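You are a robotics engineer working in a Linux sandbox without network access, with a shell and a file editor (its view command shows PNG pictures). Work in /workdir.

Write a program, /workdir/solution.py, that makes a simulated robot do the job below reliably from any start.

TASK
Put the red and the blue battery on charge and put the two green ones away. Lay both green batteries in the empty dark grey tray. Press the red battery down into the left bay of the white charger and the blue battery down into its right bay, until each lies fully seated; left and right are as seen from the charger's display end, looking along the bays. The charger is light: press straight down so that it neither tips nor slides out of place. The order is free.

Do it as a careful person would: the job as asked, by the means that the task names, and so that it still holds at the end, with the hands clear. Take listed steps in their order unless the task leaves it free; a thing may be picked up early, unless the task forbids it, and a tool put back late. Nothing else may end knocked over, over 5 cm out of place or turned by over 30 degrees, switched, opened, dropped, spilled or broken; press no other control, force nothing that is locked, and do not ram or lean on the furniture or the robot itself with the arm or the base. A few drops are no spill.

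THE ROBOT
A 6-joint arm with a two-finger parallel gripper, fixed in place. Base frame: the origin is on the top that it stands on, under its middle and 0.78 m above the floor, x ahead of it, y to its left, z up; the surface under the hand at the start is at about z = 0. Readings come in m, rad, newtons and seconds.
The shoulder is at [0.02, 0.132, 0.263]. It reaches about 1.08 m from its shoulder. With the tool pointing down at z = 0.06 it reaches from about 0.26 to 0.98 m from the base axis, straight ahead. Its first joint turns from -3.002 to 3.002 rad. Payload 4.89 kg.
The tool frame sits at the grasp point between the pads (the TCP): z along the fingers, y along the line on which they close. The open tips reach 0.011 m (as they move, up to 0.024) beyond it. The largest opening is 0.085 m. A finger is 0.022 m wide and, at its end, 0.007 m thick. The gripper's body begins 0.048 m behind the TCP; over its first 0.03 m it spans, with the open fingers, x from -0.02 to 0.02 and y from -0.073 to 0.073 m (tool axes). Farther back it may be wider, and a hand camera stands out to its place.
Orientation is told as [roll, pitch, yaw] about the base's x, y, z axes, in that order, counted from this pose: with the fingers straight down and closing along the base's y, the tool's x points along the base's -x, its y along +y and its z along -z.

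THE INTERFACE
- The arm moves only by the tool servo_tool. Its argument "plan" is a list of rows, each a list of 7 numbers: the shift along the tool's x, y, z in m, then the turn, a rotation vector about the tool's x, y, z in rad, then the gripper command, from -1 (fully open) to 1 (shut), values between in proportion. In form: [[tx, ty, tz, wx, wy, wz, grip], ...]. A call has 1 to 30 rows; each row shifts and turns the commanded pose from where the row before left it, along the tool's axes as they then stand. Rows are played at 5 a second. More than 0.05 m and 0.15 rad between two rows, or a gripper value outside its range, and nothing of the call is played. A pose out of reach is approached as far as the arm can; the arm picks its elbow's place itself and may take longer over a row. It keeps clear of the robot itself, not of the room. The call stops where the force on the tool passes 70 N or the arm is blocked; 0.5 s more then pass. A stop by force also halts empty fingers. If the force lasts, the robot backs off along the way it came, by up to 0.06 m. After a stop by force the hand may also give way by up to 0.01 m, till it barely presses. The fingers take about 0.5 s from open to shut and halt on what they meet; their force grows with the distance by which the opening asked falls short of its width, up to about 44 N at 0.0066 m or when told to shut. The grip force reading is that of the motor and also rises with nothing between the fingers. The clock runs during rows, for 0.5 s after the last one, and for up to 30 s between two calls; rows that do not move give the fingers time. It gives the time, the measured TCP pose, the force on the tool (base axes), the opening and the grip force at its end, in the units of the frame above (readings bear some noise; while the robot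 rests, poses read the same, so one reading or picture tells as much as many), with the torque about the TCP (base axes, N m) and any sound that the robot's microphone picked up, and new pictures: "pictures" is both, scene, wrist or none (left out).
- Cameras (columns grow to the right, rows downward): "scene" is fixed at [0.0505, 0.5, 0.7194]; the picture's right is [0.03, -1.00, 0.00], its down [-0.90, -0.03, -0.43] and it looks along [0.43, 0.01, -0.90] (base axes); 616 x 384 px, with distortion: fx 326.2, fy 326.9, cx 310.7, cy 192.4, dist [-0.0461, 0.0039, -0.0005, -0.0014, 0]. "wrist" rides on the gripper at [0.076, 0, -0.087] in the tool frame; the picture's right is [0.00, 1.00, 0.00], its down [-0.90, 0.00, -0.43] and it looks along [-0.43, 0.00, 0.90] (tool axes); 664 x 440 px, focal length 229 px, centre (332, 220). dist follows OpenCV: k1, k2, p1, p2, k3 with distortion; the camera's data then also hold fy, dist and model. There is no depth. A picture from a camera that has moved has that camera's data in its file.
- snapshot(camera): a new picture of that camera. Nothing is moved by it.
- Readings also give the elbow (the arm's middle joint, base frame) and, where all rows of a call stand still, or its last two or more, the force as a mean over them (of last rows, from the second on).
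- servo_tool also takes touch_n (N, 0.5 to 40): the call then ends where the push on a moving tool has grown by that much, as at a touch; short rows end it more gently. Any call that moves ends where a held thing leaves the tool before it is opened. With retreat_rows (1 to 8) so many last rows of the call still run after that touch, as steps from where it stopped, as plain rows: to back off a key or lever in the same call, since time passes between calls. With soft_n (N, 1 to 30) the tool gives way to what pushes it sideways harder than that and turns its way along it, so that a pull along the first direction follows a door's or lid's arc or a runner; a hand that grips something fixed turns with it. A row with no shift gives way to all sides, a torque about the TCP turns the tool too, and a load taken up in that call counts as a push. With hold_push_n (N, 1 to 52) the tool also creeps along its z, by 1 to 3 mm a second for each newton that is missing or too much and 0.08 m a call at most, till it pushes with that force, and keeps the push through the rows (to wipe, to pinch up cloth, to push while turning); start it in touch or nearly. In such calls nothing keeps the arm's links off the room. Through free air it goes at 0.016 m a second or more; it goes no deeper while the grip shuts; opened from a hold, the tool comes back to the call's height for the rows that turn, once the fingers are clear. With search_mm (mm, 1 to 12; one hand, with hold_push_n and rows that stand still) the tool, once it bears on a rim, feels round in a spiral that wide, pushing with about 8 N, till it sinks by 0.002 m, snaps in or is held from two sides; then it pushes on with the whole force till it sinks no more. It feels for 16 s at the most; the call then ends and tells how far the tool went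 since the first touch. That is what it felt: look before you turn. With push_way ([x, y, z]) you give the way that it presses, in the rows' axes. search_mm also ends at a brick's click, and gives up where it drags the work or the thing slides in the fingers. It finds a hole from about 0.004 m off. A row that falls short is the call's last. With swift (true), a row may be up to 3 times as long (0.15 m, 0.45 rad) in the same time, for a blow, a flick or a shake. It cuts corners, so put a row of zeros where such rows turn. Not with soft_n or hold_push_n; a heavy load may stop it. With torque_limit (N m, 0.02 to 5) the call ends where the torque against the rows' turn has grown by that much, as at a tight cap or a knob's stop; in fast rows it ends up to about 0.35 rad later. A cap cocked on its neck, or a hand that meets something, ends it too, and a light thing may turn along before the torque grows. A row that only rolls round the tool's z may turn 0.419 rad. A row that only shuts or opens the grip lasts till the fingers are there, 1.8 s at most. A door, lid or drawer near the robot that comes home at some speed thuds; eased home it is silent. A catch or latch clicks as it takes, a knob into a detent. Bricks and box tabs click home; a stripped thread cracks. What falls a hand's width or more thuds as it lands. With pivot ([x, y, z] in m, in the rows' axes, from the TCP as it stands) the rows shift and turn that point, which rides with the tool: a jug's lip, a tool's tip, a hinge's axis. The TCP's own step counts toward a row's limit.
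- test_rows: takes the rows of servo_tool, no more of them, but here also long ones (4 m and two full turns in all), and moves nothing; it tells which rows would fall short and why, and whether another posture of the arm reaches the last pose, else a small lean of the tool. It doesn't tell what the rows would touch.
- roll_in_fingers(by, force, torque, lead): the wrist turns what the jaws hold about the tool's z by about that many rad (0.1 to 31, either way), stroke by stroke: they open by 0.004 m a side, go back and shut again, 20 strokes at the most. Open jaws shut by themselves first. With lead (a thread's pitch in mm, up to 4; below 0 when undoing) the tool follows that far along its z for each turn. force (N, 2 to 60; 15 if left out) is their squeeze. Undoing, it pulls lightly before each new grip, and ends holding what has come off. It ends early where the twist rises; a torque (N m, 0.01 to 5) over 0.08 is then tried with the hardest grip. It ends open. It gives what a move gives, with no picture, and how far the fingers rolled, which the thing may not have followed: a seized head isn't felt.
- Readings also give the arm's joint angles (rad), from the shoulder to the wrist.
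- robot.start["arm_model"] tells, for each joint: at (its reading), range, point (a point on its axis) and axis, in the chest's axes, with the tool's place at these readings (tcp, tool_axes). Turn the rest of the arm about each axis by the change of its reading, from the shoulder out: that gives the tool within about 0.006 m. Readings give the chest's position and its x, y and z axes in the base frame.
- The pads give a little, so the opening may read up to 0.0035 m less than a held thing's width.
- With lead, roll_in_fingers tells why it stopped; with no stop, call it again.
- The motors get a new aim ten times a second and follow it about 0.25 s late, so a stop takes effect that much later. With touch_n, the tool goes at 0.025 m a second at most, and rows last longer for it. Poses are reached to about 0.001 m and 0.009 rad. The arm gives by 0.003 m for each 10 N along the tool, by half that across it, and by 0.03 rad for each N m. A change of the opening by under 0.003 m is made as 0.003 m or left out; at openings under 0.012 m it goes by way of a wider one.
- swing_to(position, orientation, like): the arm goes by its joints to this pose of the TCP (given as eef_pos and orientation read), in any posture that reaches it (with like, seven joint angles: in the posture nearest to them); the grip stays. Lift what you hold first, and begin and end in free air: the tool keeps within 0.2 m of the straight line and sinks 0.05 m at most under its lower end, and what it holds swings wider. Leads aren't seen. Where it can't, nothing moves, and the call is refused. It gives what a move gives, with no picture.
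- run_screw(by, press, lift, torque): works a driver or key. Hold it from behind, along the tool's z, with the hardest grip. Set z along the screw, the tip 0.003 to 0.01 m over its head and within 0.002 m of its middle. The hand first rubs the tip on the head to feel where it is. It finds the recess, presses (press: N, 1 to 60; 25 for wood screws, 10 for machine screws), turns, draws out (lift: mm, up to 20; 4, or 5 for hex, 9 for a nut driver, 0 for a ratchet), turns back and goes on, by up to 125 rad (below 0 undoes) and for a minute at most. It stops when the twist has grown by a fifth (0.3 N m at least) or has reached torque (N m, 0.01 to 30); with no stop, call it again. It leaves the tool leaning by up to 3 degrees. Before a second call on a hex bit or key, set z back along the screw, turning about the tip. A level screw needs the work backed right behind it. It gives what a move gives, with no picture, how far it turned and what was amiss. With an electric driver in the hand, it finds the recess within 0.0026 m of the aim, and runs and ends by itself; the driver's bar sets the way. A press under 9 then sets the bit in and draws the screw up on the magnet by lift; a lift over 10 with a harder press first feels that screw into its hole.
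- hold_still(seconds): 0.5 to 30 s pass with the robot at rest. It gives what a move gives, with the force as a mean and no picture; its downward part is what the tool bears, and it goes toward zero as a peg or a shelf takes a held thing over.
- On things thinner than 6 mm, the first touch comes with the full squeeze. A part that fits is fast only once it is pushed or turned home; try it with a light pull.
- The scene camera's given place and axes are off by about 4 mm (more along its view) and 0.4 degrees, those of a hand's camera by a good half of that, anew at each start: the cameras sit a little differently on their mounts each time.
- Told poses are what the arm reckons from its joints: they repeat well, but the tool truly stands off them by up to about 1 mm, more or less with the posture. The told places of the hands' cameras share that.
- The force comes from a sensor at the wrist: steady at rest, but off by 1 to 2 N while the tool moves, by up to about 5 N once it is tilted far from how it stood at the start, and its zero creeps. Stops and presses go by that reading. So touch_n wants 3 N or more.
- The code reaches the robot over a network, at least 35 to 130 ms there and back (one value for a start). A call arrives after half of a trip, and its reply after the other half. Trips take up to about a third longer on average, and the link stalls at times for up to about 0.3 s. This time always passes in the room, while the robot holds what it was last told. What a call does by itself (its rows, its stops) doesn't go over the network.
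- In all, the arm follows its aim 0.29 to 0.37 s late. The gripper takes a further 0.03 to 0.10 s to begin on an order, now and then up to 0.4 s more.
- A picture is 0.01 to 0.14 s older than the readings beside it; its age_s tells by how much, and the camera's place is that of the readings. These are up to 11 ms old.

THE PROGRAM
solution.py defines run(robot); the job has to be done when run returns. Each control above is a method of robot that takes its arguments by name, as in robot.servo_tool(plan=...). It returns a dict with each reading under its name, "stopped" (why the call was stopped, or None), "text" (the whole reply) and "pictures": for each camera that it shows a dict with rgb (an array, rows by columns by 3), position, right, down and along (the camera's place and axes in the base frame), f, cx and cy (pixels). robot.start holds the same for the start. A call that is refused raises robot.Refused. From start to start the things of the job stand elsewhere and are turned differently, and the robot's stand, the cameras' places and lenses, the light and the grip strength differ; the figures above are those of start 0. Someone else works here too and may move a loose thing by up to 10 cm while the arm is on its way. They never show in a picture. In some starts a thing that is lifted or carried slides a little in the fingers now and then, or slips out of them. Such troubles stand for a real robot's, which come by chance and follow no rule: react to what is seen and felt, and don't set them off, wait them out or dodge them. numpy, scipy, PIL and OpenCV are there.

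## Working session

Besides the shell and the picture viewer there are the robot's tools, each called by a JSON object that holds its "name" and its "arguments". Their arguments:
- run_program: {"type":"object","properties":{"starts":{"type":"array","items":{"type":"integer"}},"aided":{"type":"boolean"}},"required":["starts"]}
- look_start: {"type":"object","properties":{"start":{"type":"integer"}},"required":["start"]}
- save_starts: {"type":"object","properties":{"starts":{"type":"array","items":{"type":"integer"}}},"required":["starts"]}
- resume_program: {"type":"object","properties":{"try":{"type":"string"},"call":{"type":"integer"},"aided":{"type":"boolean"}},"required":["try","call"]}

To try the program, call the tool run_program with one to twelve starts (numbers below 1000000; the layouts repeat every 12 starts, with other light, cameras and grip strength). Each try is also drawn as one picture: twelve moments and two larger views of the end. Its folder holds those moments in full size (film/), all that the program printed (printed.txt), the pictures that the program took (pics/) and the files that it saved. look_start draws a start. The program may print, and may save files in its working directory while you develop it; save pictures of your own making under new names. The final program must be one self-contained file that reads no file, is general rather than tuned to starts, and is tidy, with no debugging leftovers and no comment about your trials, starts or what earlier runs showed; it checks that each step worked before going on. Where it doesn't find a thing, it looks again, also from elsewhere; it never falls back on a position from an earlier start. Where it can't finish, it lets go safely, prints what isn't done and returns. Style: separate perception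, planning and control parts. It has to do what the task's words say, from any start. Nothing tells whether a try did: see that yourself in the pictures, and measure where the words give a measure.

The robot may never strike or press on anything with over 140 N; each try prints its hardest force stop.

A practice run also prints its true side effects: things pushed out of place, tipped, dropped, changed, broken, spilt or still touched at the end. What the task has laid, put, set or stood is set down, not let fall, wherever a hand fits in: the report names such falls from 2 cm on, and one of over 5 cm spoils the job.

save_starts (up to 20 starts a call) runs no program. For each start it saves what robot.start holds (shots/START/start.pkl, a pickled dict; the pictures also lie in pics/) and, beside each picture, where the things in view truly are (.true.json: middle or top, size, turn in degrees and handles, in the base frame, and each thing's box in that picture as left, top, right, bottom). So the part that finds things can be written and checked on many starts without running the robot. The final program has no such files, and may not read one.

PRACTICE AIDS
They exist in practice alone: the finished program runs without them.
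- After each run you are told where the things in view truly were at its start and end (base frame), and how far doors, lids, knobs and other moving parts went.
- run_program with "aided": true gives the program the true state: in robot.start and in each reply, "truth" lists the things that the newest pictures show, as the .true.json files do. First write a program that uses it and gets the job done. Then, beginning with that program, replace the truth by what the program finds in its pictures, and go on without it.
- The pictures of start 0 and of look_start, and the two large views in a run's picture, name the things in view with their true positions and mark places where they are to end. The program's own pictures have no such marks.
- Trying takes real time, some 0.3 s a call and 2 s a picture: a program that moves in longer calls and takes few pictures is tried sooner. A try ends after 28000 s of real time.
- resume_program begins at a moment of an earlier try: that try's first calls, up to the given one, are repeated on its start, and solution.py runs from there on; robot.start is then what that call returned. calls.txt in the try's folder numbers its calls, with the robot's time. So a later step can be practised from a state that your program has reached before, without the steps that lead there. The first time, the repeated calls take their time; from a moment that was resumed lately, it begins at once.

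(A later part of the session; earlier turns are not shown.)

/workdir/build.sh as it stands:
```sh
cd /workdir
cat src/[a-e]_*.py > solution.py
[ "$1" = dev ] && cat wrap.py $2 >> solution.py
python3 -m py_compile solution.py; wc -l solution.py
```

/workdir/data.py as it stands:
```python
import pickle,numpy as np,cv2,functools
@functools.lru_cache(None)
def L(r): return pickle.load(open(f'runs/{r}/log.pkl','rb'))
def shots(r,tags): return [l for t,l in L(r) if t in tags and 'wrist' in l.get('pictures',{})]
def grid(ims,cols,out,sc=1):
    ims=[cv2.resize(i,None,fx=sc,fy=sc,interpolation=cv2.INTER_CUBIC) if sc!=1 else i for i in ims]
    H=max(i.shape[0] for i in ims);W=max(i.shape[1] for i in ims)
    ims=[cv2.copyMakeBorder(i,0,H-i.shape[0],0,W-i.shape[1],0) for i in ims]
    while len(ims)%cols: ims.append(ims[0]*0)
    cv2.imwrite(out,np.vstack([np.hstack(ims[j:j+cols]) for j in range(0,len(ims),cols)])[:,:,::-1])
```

```bash
cd /workdir && cat src/e_job.py; cat dev.py; cat rep.py; ls; ls runs 2>/dev/null | tail
```

```text
# --------------------------------------------------------------------------------------
# Looking: takes the hand's camera to where perception can find things
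# --------------------------------------------------------------------------------------

class Scout:
    """Finds the things of the job and keeps what was last seen of the charger and the tray."""

    def __init__(self, arm, pictures):
        self.arm = arm
        self.home = arm.position
        self.mount = np.zeros(6)
        self.first_views = [View(pictures["scene"]), View(pictures["wrist"], opening=arm.opening)]
        self.middle = None
        self.charger = None
        self.tray = None
        self.last_place = {}

    def look(self):
        picture = self.arm.picture()
        return View(picture, self.mount, self.arm.opening)

    def look_from(self, position, yaw):
        self.arm.rise_to(min(position[2], LOOK_Z))
        self.arm.open_to(MAX_OPENING)
        self.arm.move(within_reach(position), [yaw])
        return self.look()

    def look_down_on(self, point):
        low, high = self.arm.turn_range(camera_over(point, self.arm.yaw, LOOK_Z))
        yaw = self.arm.yaw + np.clip(0, low + 0.1, high - 0.1)
        return self.look_from(camera_over(point, yaw, LOOK_Z), yaw)

    def look_around(self, positions):
        """Wide views to all sides from each of these positions."""
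        for position in positions:
            yaws = self.arm.yaw + np.mean(self.arm.turn_range(position)) + np.array([-2.1, 0, 2.1])
            for yaw in yaws[np.argsort(np.abs(yaws - self.arm.yaw))]:
                yield self.look_from(position, yaw)

    def first_sightings(self):
        things = [find_charger(view) for view in self.first_views]
        things += [cell for view in self.first_views for colour in SLEEVE for cell in find_cells(view, colour)]
        return [thing for thing in things if thing and thing.likeness > 0.65]

    def lookouts(self):
        """Positions to seek the charger from: over things of the job, at home, over bare bench."""
        visited = []
        for _ in range(7):
            rooms = [room_on_bench(view, view.position, 0.7, 0.01) for view in self.first_views]
            bare = [spot for room in rooms for spot in room.points[room.distance > 0.1][::9]]
            bare.sort(key=lambda spot: apart(spot, self.arm.position))
            positions = [at_height(spot, SURVEY_Z) for spot in gatherings(self.first_sightings())]
            positions += [self.home] + [at_height(spot, SURVEY_Z) for spot in bare]
            for position in map(within_reach, positions):
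                if all(apart(position, other) > 0.2 for other in visited):
                    visited.append(position)
                    yield position
                    break

    def find_work_area(self):
        for view in self.look_around(self.lookouts()):
            self.first_views.append(view)
            self.charger = find_charger(view)
            if self.charger:
                before_display = self.charger.world([-0.1, 0, 0])
                nearby = [thing.origin for thing in self.first_sightings()
                          if apart(thing.origin, before_display) < 0.35]
                self.middle = np.mean(nearby + [before_display] * (1 + len(nearby)), axis=0)
                return
        raise Mishap("the charger was not found")

    def calibrate(self):
        """Find the hand camera's true mount from views of the charger's display from all round."""
        for _ in range(3):
            self.locate_charger()
            display = self.charger.world(DASHES.mean(axis=0))
            centred = self.arm.yaw + np.mean(self.arm.turn_range(display))
            mount = fit_mount([self.look_from(*pose) for pose in calibration_poses(display, centred)])
            if mount is not None:
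                self.mount = mount
                return
        raise Mishap("the views of the charger did not agree")

    def settle_on(self, place, find):
        """Look down on a thing till it shows twice in the same place: (thing, view), or None."""
        moved = np.inf
        for count in range(15):
            view = self.look() if moved < 0.01 else self.look_down_on(place)
            thing = find(view, place)
            if thing is None:
                return None
            moved, place = apart(thing.origin, place), thing.origin
            if count and moved < 0.001:
                return thing, view
        return None

    def locate(self, name, last_place, find):
        """Seek a thing at its last place, then all over the work area; measure it from above."""
        found = last_place is not None and self.settle_on(last_place, find)
        if found:
            return found
        area = Frame(at_height(self.middle, SURVEY_Z), self.charger.yaw)
        positions = area.world([[0, 0, 0], [-0.14, 0, 0], [0, 0.14, 0], [0, -0.14, 0]])
        for view in self.look_around(map(within_reach, positions)):
            thing = find(view, self.middle if last_place is None else last_place)
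            found = thing and self.settle_on(thing.origin, find)
            if found:
                return found
        raise Mishap(f"the {name} was not found")

    def locate_charger(self):
        self.charger, view = self.locate("charger", self.charger.origin, lambda view, _: find_charger(view))
        return view

    def locate_tray(self):
        self.tray, view = self.locate("tray", self.tray.origin if self.tray else None, find_tray)
        return view

    def locate_cell(self, colour):
        """A cell of that colour that is still to be dealt with, and the view from above it."""
        def find(view, near):
            cells = [cell for cell in find_cells(view, colour) if colour in BAY or not lies_in(cell, self.tray)]
            return max(cells, key=lambda cell: cell.likeness - 2 * apart(cell.origin, near), default=None)

        cell, view = self.locate(f"{colour} battery", self.last_place.get(colour), find)
        self.last_place[colour] = cell.origin
        return with_height(view, cell), view


# --------------------------------------------------------------------------------------
# The job
# --------------------------------------------------------------------------------------

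SEATING_FORCE = 26.0
BEDDING_FORCE = 9.0
ROUNDS = 10


class Job:
    """Takes the steps, checks each one and repeats what did not come off."""

    def __init__(self, robot):
        self.arm = Arm(robot)
        self.scout = Scout(self.arm, robot.start["pictures"])
        self.carried = None  # the cell that was last grasped, in the hand's frame
        self.finished = set()  # the colours that were felt to be in place

    @property
    def hand(self):
        return Frame(self.arm.position, self.arm.yaw)

    def take(self, cell, grasp):
        """Grasp and lift a cell; False if it has moved meanwhile or the fingers find no room."""
        arm = self.arm
        middle = cell.world(grasp.offset)
        arm.rise_to(LOOK_Z)
        arm.move(at_height(middle, LOOK_Z), grasp_yaws(cell, grasp))
        arm.open_to(grasp.opening)
        arm.move(middle + 0.05 * UP, speed=0.025, feel=True)
        fit = fit_sleeve(self.scout.look(), cell)
        if fit is None or np.any(np.abs(cell.local(fit[0].origin)) > (0.0035 if cell.on_bench else 0.008)):
            return False
        if arm.move(middle + grasp_height(cell, grasp) * UP, speed=0.02, feel=True):
            under_axis = cell.origin[2] - (arm.position[2] - tips_below_tcp(grasp.opening))
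            if under_axis < (0.002 if cell.on_bench else -0.005):
                return False
            sinking = tips_below_tcp(grasp.width) - tips_below_tcp(grasp.opening)
            arm.move(arm.position + (sinking + 0.0005) * UP)
        arm.shut_on(grasp.width)
        self.carried = replace(cell, origin=self.hand.local(cell.origin) * [1, 0, 1])
        arm.rise_to(arm.position[2] + 0.02, speed=0.05)
        return True

    def pick(self, colour):
        """End with a cell of that colour held level by its sides, shifting it first if need be."""
        misses, before = 0, None
        for _ in range(8):
            cell, view = self.scout.locate_cell(colour)
            misses = misses + 1 if before and apart(before.origin, cell.origin) < 0.003 else 0
            before = cell
            grasps = plan_grasps(room_around_cell(view, cell)) if cell.on_bench else grasps_by_feel()
            grasp = grasps[misses % len(grasps)]
            if self.take(cell, grasp):
                if cell.on_bench and not grasp.by_ends and abs(grasp.offset[0]) < 0.012:
                    return
                self.set_aside()
        raise Mishap(f"the {colour} battery could not be grasped")

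    def carry(self, place, yaws=None):
        z = max(carry_height(self.arm.position, place, self.scout.charger), self.arm.position[2])
        self.arm.rise_to(z, speed=0.05)
        self.arm.move(at_height(place, z), yaws, speed=0.1)

    def set_down(self, floor):
        """Lower the held cell till it touches; returns the TCP's height for a cell on that floor."""
        resting = floor + CELL_RADIUS - self.carried.origin[2]
        self.arm.lower_to(resting - 0.012, speed=0.012)
        return resting

    def let_go(self):
        self.arm.open_to(self.arm.opening + 0.006)
        self.arm.rise_to(OVER_CHARGER_Z, speed=0.06)

    def set_aside(self):
        """Lay the held cell on bare bench, where it can be grasped anew."""
        middle = self.scout.middle
        self.carry(camera_over(middle, self.arm.yaw, 0))
        self.carry(plan_free_spot(room_on_bench(self.scout.look(), middle, 0.12, 0.002)))
        self.set_down(0.0)
        self.let_go()
        self.scout.last_place[self.carried.colour] = self.arm.position

    def take_out(self, cell):
        """Remove a cell that lies wrongly in the charger or the tray."""
        if any(self.take(cell, grasp) for grasp in grasps_by_feel()):
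            self.set_aside()

    def feel_top(self, place, yaws, floor):
        """Touch a cell with the shut fingertips; returns how far it stands above that floor."""
        flat = floor + 2 * CELL_RADIUS + tips_below_tcp(0.0)
        self.arm.rise_to(LOOK_Z)
        self.arm.move(at_height(place, LOOK_Z), yaws)
        self.arm.open_to(0.0)
        if not self.arm.move(at_height(place, flat + 0.012), speed=0.025, feel=True):
            self.arm.move(at_height(place, flat - 0.005), speed=0.008, feel=True)
        return self.arm.position[2] - flat

    def way_to_bay(self, colour):
        """The level shift that brings the held cell over its bay, from one picture of both."""
        view = self.scout.look()
        charger = find_charger(view)
        if charger is None or apart(charger.origin, self.scout.charger.origin) > 0.008:
            raise Mishap("the charger is no longer where it was")
        self.scout.charger = charger
        cell = held_cell(view, Cell(self.hand.world(self.carried.origin), self.hand.yaw, colour=colour))
        if cell is None:
            raise Mishap(f"the {colour} battery sits askew in the fingers")
        return at_height(charger.world([*BAY[colour], 0]) - cell.origin, 0)

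    def lay_in_bay(self, colour):
        """Lower the held cell till the fingertips meet the bay's rim, which shows that it is in."""
        arm, charger = self.arm, self.scout.charger
        along, aside = BAY[colour]
        self.carry(charger.world([-0.095, aside, 0]), [charger.yaw])
        self.carry(charger.world([along - self.carried.origin[0], aside, 0]))
        tips_on_rim = BAY_RIM + tips_below_tcp(2 * CELL_RADIUS)
        for bias in (0, 0.0009, -0.0009, 0):
            arm.rise_to(OVER_CHARGER_Z, speed=0.04)
            for height in (0.011, 0.0075, 0.0045):
                goal = arm.position + self.way_to_bay(colour) + bias * heading(charger.yaw)
                if arm.move(at_height(goal, tips_on_rim + height), [self.scout.charger.yaw], 0.008, feel=True):
                    break
            else:
                arm.lower_to(tips_on_rim - 0.005, speed=0.005)
            if arm.position[2] < tips_on_rim + 0.0008:
                break
        self.let_go()

    def centre_in_bay(self, colour):
        """Nudge a cell that rests on an end wall into its bay, from both its ends."""
        arm, charger = self.arm, self.scout.charger
        place = charger.world([*BAY[colour], BAY_RIM + 0.002 + tips_below_tcp(CELL_LENGTH)])
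        arm.rise_to(LOOK_Z)
        arm.open_to(MAX_OPENING)
        arm.move(at_height(place, LOOK_Z), [charger.yaw + np.pi / 2, charger.yaw - np.pi / 2])
        if not any(arm.move(goal, speed=0.02, feel=True) for goal in (place + 0.01 * UP, place)):
            for spare in (0.02, 0.01, 0.004, 0):
                arm.open_to(CELL_LENGTH + spare)
        self.let_go()

    def press_home(self, colour):
        """Press a cell straight down with the shut fingertips, once it feels level in its bay."""
        for _ in range(3):
            view = self.scout.locate_charger()
            charger = self.scout.charger
            cell = cell_at_bay(view, charger, colour)
            if cell is None or cell.colour != colour:
                raise Mishap(f"the {colour} battery does not show in its bay")
            proud = self.feel_top(charger.world([*BAY[colour], 0]), [charger.yaw, charger.yaw + np.pi], BAY_FLOOR)
            if abs(proud) < 0.0015:
                touched = self.arm.position[2]
                if abs(self.arm.press(SEATING_FORCE) - touched) < 0.002:
                    self.finished.add(colour)
                    return
            elif proud > 0:
                self.centre_in_bay(colour)
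        self.take_out(cell)

    def charge(self, colour):
        """Bring that cell into its bay and press it home; True if nothing was left to do."""
        view = self.scout.locate_charger()
        cell = cell_at_bay(view, self.scout.charger, colour)
        if cell and cell.colour == colour and colour in self.finished:
            return True
        self.finished.discard(colour)
        if cell and cell.colour != colour:
            self.take_out(cell)
            return False
        if cell is None:
            self.pick(colour)
            self.lay_in_bay(colour)
        self.press_home(colour)
        return False

    def lay_in_tray(self, place):
        yaw = self.arm.yaw + self.arm.turn_to(place.origin, [place.yaw, place.yaw + np.pi])
        self.carry(place.origin - self.carried.origin[0] * heading(yaw), [yaw])
        if not tray_still_there(self.scout.look(), self.scout.tray):
            raise Mishap("the tray is no longer where it was")
        resting = self.set_down(TRAY_FLOOR)
        if self.arm.position[2] > resting + 0.012 or self.arm.press(BEDDING_FORCE) > resting + 0.0075:
            raise Mishap("the green battery did not come down to the tray's floor")
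        self.let_go()
        del self.scout.last_place["green"]

    def bed_in_tray(self, view):
        """Feel that both green cells lie flat on the tray's floor, and settle them there."""
        cells = [cell for cell in find_cells(view, "green") if lies_in(cell, self.scout.tray)]
        for cell in cells:
            proud = self.feel_top(cell.origin, [cell.yaw, cell.yaw + np.pi], TRAY_FLOOR)
            if proud > 0.003:
                return self.take_out(replace(cell, origin=cell.origin + (TRAY_FLOOR + proud) * UP))
            if proud < -0.003:
                raise Mishap("no green battery was felt where one showed")
            self.arm.press(BEDDING_FORCE)
        self.finished.add("green")

    def put_away(self):
        """Bring both green cells into the tray; True if nothing was left to do."""
        for _ in range(3):
            view = self.scout.locate_tray()
            if greens_in_tray(view, self.scout.tray) >= 2:
                if "green" in self.finished:
                    return True
                self.bed_in_tray(view)
                break
            self.finished.discard("green")
            place = plan_tray_place(room_in_tray(view, self.scout.tray))
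            self.pick("green")
            self.lay_in_tray(place)
        return False

    def prepare(self):
        self.scout.find_work_area()
        self.scout.calibrate()
        return True

    def attempt(self, step, *arguments):
        """Take a step; after a mishap, put down what is held and get the hand clear."""
        self.carried = None
        try:
            return step(*arguments)
        except Mishap as mishap:
            print(f"Setback: {mishap}.")
        for put_down in (self.set_aside, lambda: self.set_down(0.0), None):
            try:
                if self.arm.holding and put_down:
                    put_down()
                self.let_go()
                break
            except Mishap as mishap:
                print(f"Setback: {mishap}.")
        if self.carried:
            self.scout.last_place[self.carried.colour] = self.arm.position
        return False

    def run(self):
        if self.attempt(self.prepare) or self.attempt(self.prepare):
            steps = [(self.charge, "red"), (self.charge, "blue"), (self.put_away,)]
            for _ in range(ROUNDS):
                if all([self.attempt(*step) for step in steps]):
                    break
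        self.attempt(self.arm.rise_to, CLEAR_Z)
        goals = {"red": "the red battery pressed into the left bay",
                 "blue": "the blue battery pressed into the right bay",
                 "green": "both green batteries laid in the tray"}
        for colour, goal in goals.items():
            print(f"{'Done' if colour in self.finished else 'NOT done'}: {goal}.")


def run(robot):
    Job(robot).run()
import glob,pickle,json
for f in sorted(glob.glob('/workdir/src/[a-d]_*.py')): exec(compile(open(f).read(),f,'exec'))
from data import *
BA=pickle.load(open('v/ba.pkl','rb'))
def tcells(T):
    out=[];k=0
    for t in T:
        if t['name']=='aa battery': out.append(Cell(np.array(t['centre']),np.radians(t['yaw']+180),colour=('red','blue')[k])); k+=1
        if t['name']=='rechargeable battery': out.append(Cell(np.array(t['centre']),np.radians(t['yaw']+90),colour='green'))
    return out
def tcharger(T):
    b=[t for t in T if t['name'].endswith('charger bay')]; y=np.radians(b[0]['yaw']+90)
    return Frame(at_height(np.mean([t['top'] for t in b],0),0)-.016*heading(y),y)
def ttray(T):
    t=[t for t in T if t['name']=='battery tray' and 'top' in t][0]; return Frame(at_height(t['top'],0),np.radians(t['yaw']))
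def S(i):
    s=pickle.load(open(f'shots/{i}/start.pkl','rb')); s['truth']=json.load(open(f'shots/{i}/pics/000_wrist.true.json'))['things']; return s
import sys,re
from dev import *
for d in sorted(glob.glob(f'runs/{sys.argv[1]}_start*'),key=lambda d:int(d.split('start')[1])):
    r=d[5:]; log=L(r); tr=open(d+'/trace.txt').read()
    touches=[l['eef_pos'][2] for t,l in log if t.endswith('lay_in_bay') and l['stopped']]
    pf=[np.round(l['force'],0).astype(int).tolist() for (t,l),(t2,l2) in zip(log,log[1:]) if t.endswith('home/press') and l['force'][2]>=26]
    print(r,'t',log[-1][1]['time_s'],'bay',touches,'top',re.findall(r'< feel_top (\S+)',tr),'take',''.join(x[0] for x in re.findall(r'< take (\S+)',tr)),'aside',tr.count('> set_aside'),'centre',tr.count('> centre'),pf)
    L.cache_clear()
__pycache__
ba.py
base.py
build.sh
collect.py
data.py
dev.py
exp.py
geo.py
mont.py
pics
rep.py
runs
shots
solution.py
src
start0
t0.py
t1.py
t2.py
t3.py
t4.py
t5.py
v
view0.py
view1.py
view2.py
wrap.py
008_start6
009_start6
010_start6
011_start6
012_start6
013_start6
014_start1
014_start3
014_start4
014_start6
```

```bash
cd /workdir && cat runs/014_start3/printed.txt; grep -n -A45 "> lay_in_bay" runs/014_start3/trace.txt | cut -c1-170 | head -150
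```

```text
Setback: the battery slipped out of the fingers.
Done: the red battery pressed into the left bay.
Done: the blue battery pressed into the right bay.
Done: both green batteries laid in the tray.
59: > lay_in_bay (red)
60-  > carry ([ 0.6881  0.4402 -0.    ], (-0.7863))
61-   #44 t67 [0.6468, 0.4556, 0.0564] [0.0, 0.0, -2.911] F [-0.2, 0.0, -0.4] op 0.014  
62-   #45 t73 [0.6885, 0.4395, 0.0565] [0.0, 0.0, -0.785] F [-0.2, 0.0, -0.4] op 0.014  
63-  > carry ([ 0.7666  0.3616 -0.    ])
64-   #46 t74 [0.6884, 0.4399, 0.068] [0.0, -0.002, -0.785] F [0.3, 0.0, -0.4] op 0.014  
65-   #47 t76 [0.7672, 0.3618, 0.0684] [0.0, 0.0, -0.784] F [-0.2, -0.4, 0.3] op 0.014  
66-  > way_to_bay (red)
67-   #48 t77 [0.7672, 0.362, 0.0683] [0.0, -0.002, -0.785] F [-0.4, 0.0, -0.3] op 0.014 PIC 
68-  < way_to_bay [-0.0004 -0.0006  0.    ]
69-  #49 t79 [0.7665, 0.3613, 0.063] [0.0, -0.002, -0.785] F [-0.3, -0.3, 0.1] op 0.014  
70-  > way_to_bay (red)
71-   #50 t80 [0.7665, 0.3613, 0.063] [0.0, -0.002, -0.783] F [-0.1, -0.4, 0.1] op 0.014 PIC 
72-  < way_to_bay [0.0005 0.     0.    ]
73-  #51 t81 [0.7663, 0.3612, 0.0596] [0.0, -0.002, -0.785] F [-0.4, -0.1, 0.1] op 0.014  
74-  > way_to_bay (red)
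75-   #52 t82 [0.7663, 0.3612, 0.0597] [0.0, -0.002, -0.785] F [-0.5, -0.2, -0.1] op 0.014 PIC 
76-  < way_to_bay [0.0007 0.0002 0.    ]
77-  #53 t83 [0.7676, 0.3611, 0.0565] [0.0, -0.001, -0.784] F [0.0, 0.2, -0.2] op 0.014  
78-  #54 t85 [0.7674, 0.3611, 0.0532] [0.0, -0.001, -0.784] F [0.0, -0.2, 0.9] op 0.014  stopped in row 8: the force on the tool changed by
79-  #55 t86 [0.7675, 0.3611, 0.0679] [0.0, -0.002, -0.785] F [0.0, 0.3, -0.7] op 0.014  
80-  > way_to_bay (red)
81-   #56 t87 [0.7675, 0.3611, 0.0677] [0.0, -0.002, -0.784] F [0.0, 0.0, -0.7] op 0.014 PIC 
82-  < way_to_bay [-0.0008  0.0003  0.    ]
83-  #57 t89 [0.7676, 0.361, 0.0635] [0.0, -0.002, -0.785] F [0.2, 0.1, -0.3] op 0.014  
84-  > way_to_bay (red)
85-   #58 t90 [0.7676, 0.361, 0.0636] [0.0, -0.002, -0.785] F [0.1, 0.4, -0.1] op 0.014 PIC 
86-  < way_to_bay [-0.0007  0.0003  0.    ]
87-  #59 t91 [0.767, 0.3603, 0.0591] [0.0, -0.002, -0.785] F [0.0, -0.2, -0.3] op 0.014  
88-  > way_to_bay (red)
89-   #60 t92 [0.7669, 0.3603, 0.0591] [0.0, -0.002, -0.784] F [-0.4, 0.0, -0.2] op 0.014 PIC 
90-  < way_to_bay [0.0001 0.0011 0.    ]
91-  #61 t93 [0.7683, 0.3615, 0.0564] [0.0, -0.002, -0.784] F [0.0, 0.1, 0.4] op 0.014  
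92-  #62 t95 [0.7684, 0.3614, 0.0531] [0.0, -0.002, -0.784] F [0.0, 0.4, 0.8] op 0.014  stopped in row 8: the force on the tool changed by
93-  #63 t96 [0.7681, 0.3615, 0.0681] [0.0, -0.002, -0.784] F [0.0, 0.0, -0.5] op 0.014  
94-  > way_to_bay (red)
95-   #64 t97 [0.7682, 0.3615, 0.068] [0.0, -0.002, -0.784] F [0.3, 0.2, -0.4] op 0.014 PIC 
96-  < way_to_bay [-0.0019  0.0005  0.    ]
97-  #65 t99 [0.7654, 0.3619, 0.0635] [0.0, -0.002, -0.785] F [0.0, -0.5, -0.2] op 0.014  
98-  > way_to_bay (red)
99-   #66 t100 [0.7653, 0.3619, 0.0635] [0.0, -0.002, -0.784] F [0.1, -0.3, 0.2] op 0.014 PIC 
100-  < way_to_bay [0.0011 0.     0.    ]
101-  #67 t101 [0.7663, 0.3626, 0.06] [0.0, -0.002, -0.785] F [-0.2, 0.5, 0.1] op 0.014  
102-  > way_to_bay (red)
103-   #68 t102 [0.7663, 0.3626, 0.0601] [0.0, -0.002, -0.785] F [-0.2, 0.2, 0.2] op 0.014 PIC 
104-  < way_to_bay [ 0.0002 -0.0009  0.    ]
--
176: > lay_in_bay (blue)
177-  > carry ([ 0.6631  0.4149 -0.    ], (-0.7860))
178-   #117 t170 [0.6007, 0.381, 0.0556] [0.0, 0.004, 2.941] F [0.2, 0.0, -0.9] op 0.014  
179-   #118 t176 [0.6639, 0.4151, 0.0555] [0.003, -0.002, -0.787] F [0.0, 0.0, -0.7] op 0.014  
180-  > carry ([ 0.7414  0.3365 -0.    ])
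181-   #119 t177 [0.6636, 0.415, 0.0683] [0.003, -0.002, -0.787] F [0.3, 0.1, -0.4] op 0.014  
182-   #120 t179 [0.7409, 0.3361, 0.0678] [0.003, -0.002, -0.787] F [0.1, 0.3, -0.1] op 0.014  
183-  > way_to_bay (blue)
184-   #121 t180 [0.7409, 0.3361, 0.0677] [0.003, -0.002, -0.787] F [-0.2, 0.3, 0.0] op 0.014 PIC 
185-  < way_to_bay [ 0.001  -0.0002  0.    ]
186-  #122 t182 [0.7424, 0.3358, 0.0636] [0.003, -0.002, -0.787] F [-0.1, 0.0, -0.4] op 0.014  
187-  > way_to_bay (blue)
188-   #123 t182 [0.7424, 0.3358, 0.0636] [0.003, -0.002, -0.787] F [-0.1, -0.3, -0.4] op 0.014 PIC 
189-  < way_to_bay [-0.0003  0.      0.    ]
190-  #124 t184 [0.7416, 0.3353, 0.059] [0.003, -0.002, -0.787] F [0.0, -0.1, 0.2] op 0.014  
191-  > way_to_bay (blue)
192-   #125 t185 [0.7416, 0.3353, 0.0592] [0.003, -0.002, -0.787] F [-0.1, 0.1, 0.1] op 0.014 PIC 
193-  < way_to_bay [0.0003 0.0003 0.    ]
194-  #126 t186 [0.7423, 0.3358, 0.057] [0.003, -0.002, -0.787] F [0.3, 0.1, 0.2] op 0.014  
195-  #127 t188 [0.7424, 0.3359, 0.0531] [0.003, -0.002, -0.787] F [-0.3, 0.3, 0.5] op 0.014  stopped in row 7: the force on the tool changed by
196-  #128 t189 [0.7421, 0.336, 0.0675] [0.003, -0.002, -0.787] F [0.0, 0.1, 0.0] op 0.014  
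197-  > way_to_bay (blue)
198-   #129 t190 [0.7421, 0.336, 0.0676] [0.003, -0.002, -0.787] F [0.1, 0.5, -0.4] op 0.014 PIC 
199-  < way_to_bay [-0.0002 -0.0001  0.    ]
200-  #130 t191 [0.743, 0.3351, 0.0643] [0.003, -0.002, -0.787] F [-0.1, -0.2, 0.1] op 0.014  
201-  > way_to_bay (blue)
202-   #131 t192 [0.7429, 0.3351, 0.0643] [0.003, -0.002, -0.787] F [0.1, -0.1, 0.3] op 0.014 PIC 
203-  < way_to_bay [-0.001   0.0007  0.    ]
204-  #132 t193 [0.7427, 0.3354, 0.059] [0.003, -0.002, -0.787] F [0.2, 0.1, 0.0] op 0.014  
205-  > way_to_bay (blue)
206-   #133 t194 [0.7427, 0.3354, 0.059] [0.003, -0.002, -0.787] F [-0.3, 0.1, 0.1] op 0.014 PIC 
207-  < way_to_bay [-0.0008  0.0007  0.    ]
208-  #134 t195 [0.7416, 0.3344, 0.0569] [0.003, -0.002, -0.787] F [0.0, 0.5, 0.3] op 0.014  
209-  #135 t197 [0.7414, 0.3352, 0.0531] [0.003, -0.002, -0.787] F [-0.2, -0.3, 0.8] op 0.014  stopped in row 7: the force on the tool changed by
210-  #136 t198 [0.7422, 0.3344, 0.0684] [0.003, -0.002, -0.787] F [-0.3, 0.1, -0.4] op 0.014  
211-  > way_to_bay (blue)
212-   #137 t199 [0.7421, 0.3344, 0.0683] [0.003, -0.002, -0.787] F [-0.2, 0.4, -0.5] op 0.014 PIC 
213-  < way_to_bay [0.     0.0012 0.    ]
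214-  #138 t201 [0.741, 0.3366, 0.0629] [0.003, -0.002, -0.787] F [0.1, 0.1, -0.2] op 0.014  
215-  > way_to_bay (blue)
216-   #139 t202 [0.741, 0.3366, 0.063] [0.003, -0.002, -0.787] F [0.2, 0.2, -0.4] op 0.014 PIC 
217-  < way_to_bay [ 0.0009 -0.001   0.    ]
218-  #140 t203 [0.7411, 0.3368, 0.0593] [0.003, -0.002, -0.787] F [-0.4, 0.0, 0.2] op 0.014  
219-  > way_to_bay (blue)
220-   #141 t204 [0.7411, 0.3368, 0.0593] [0.003, -0.002, -0.787] F [-0.4, 0.0, 0.1] op 0.014 PIC 
221-  < way_to_bay [ 0.0005 -0.0008  0.    ]
```

```bash
cd /workdir && sed -i 's/tips_on_rim + 0.0008:/tips_on_rim + 0.0016:/; s/if abs(proud) < 0.0015:/if abs(proud) < 0.002:/' src/e_job.py && sh build.sh dev
```

```text
1165 solution.py
```

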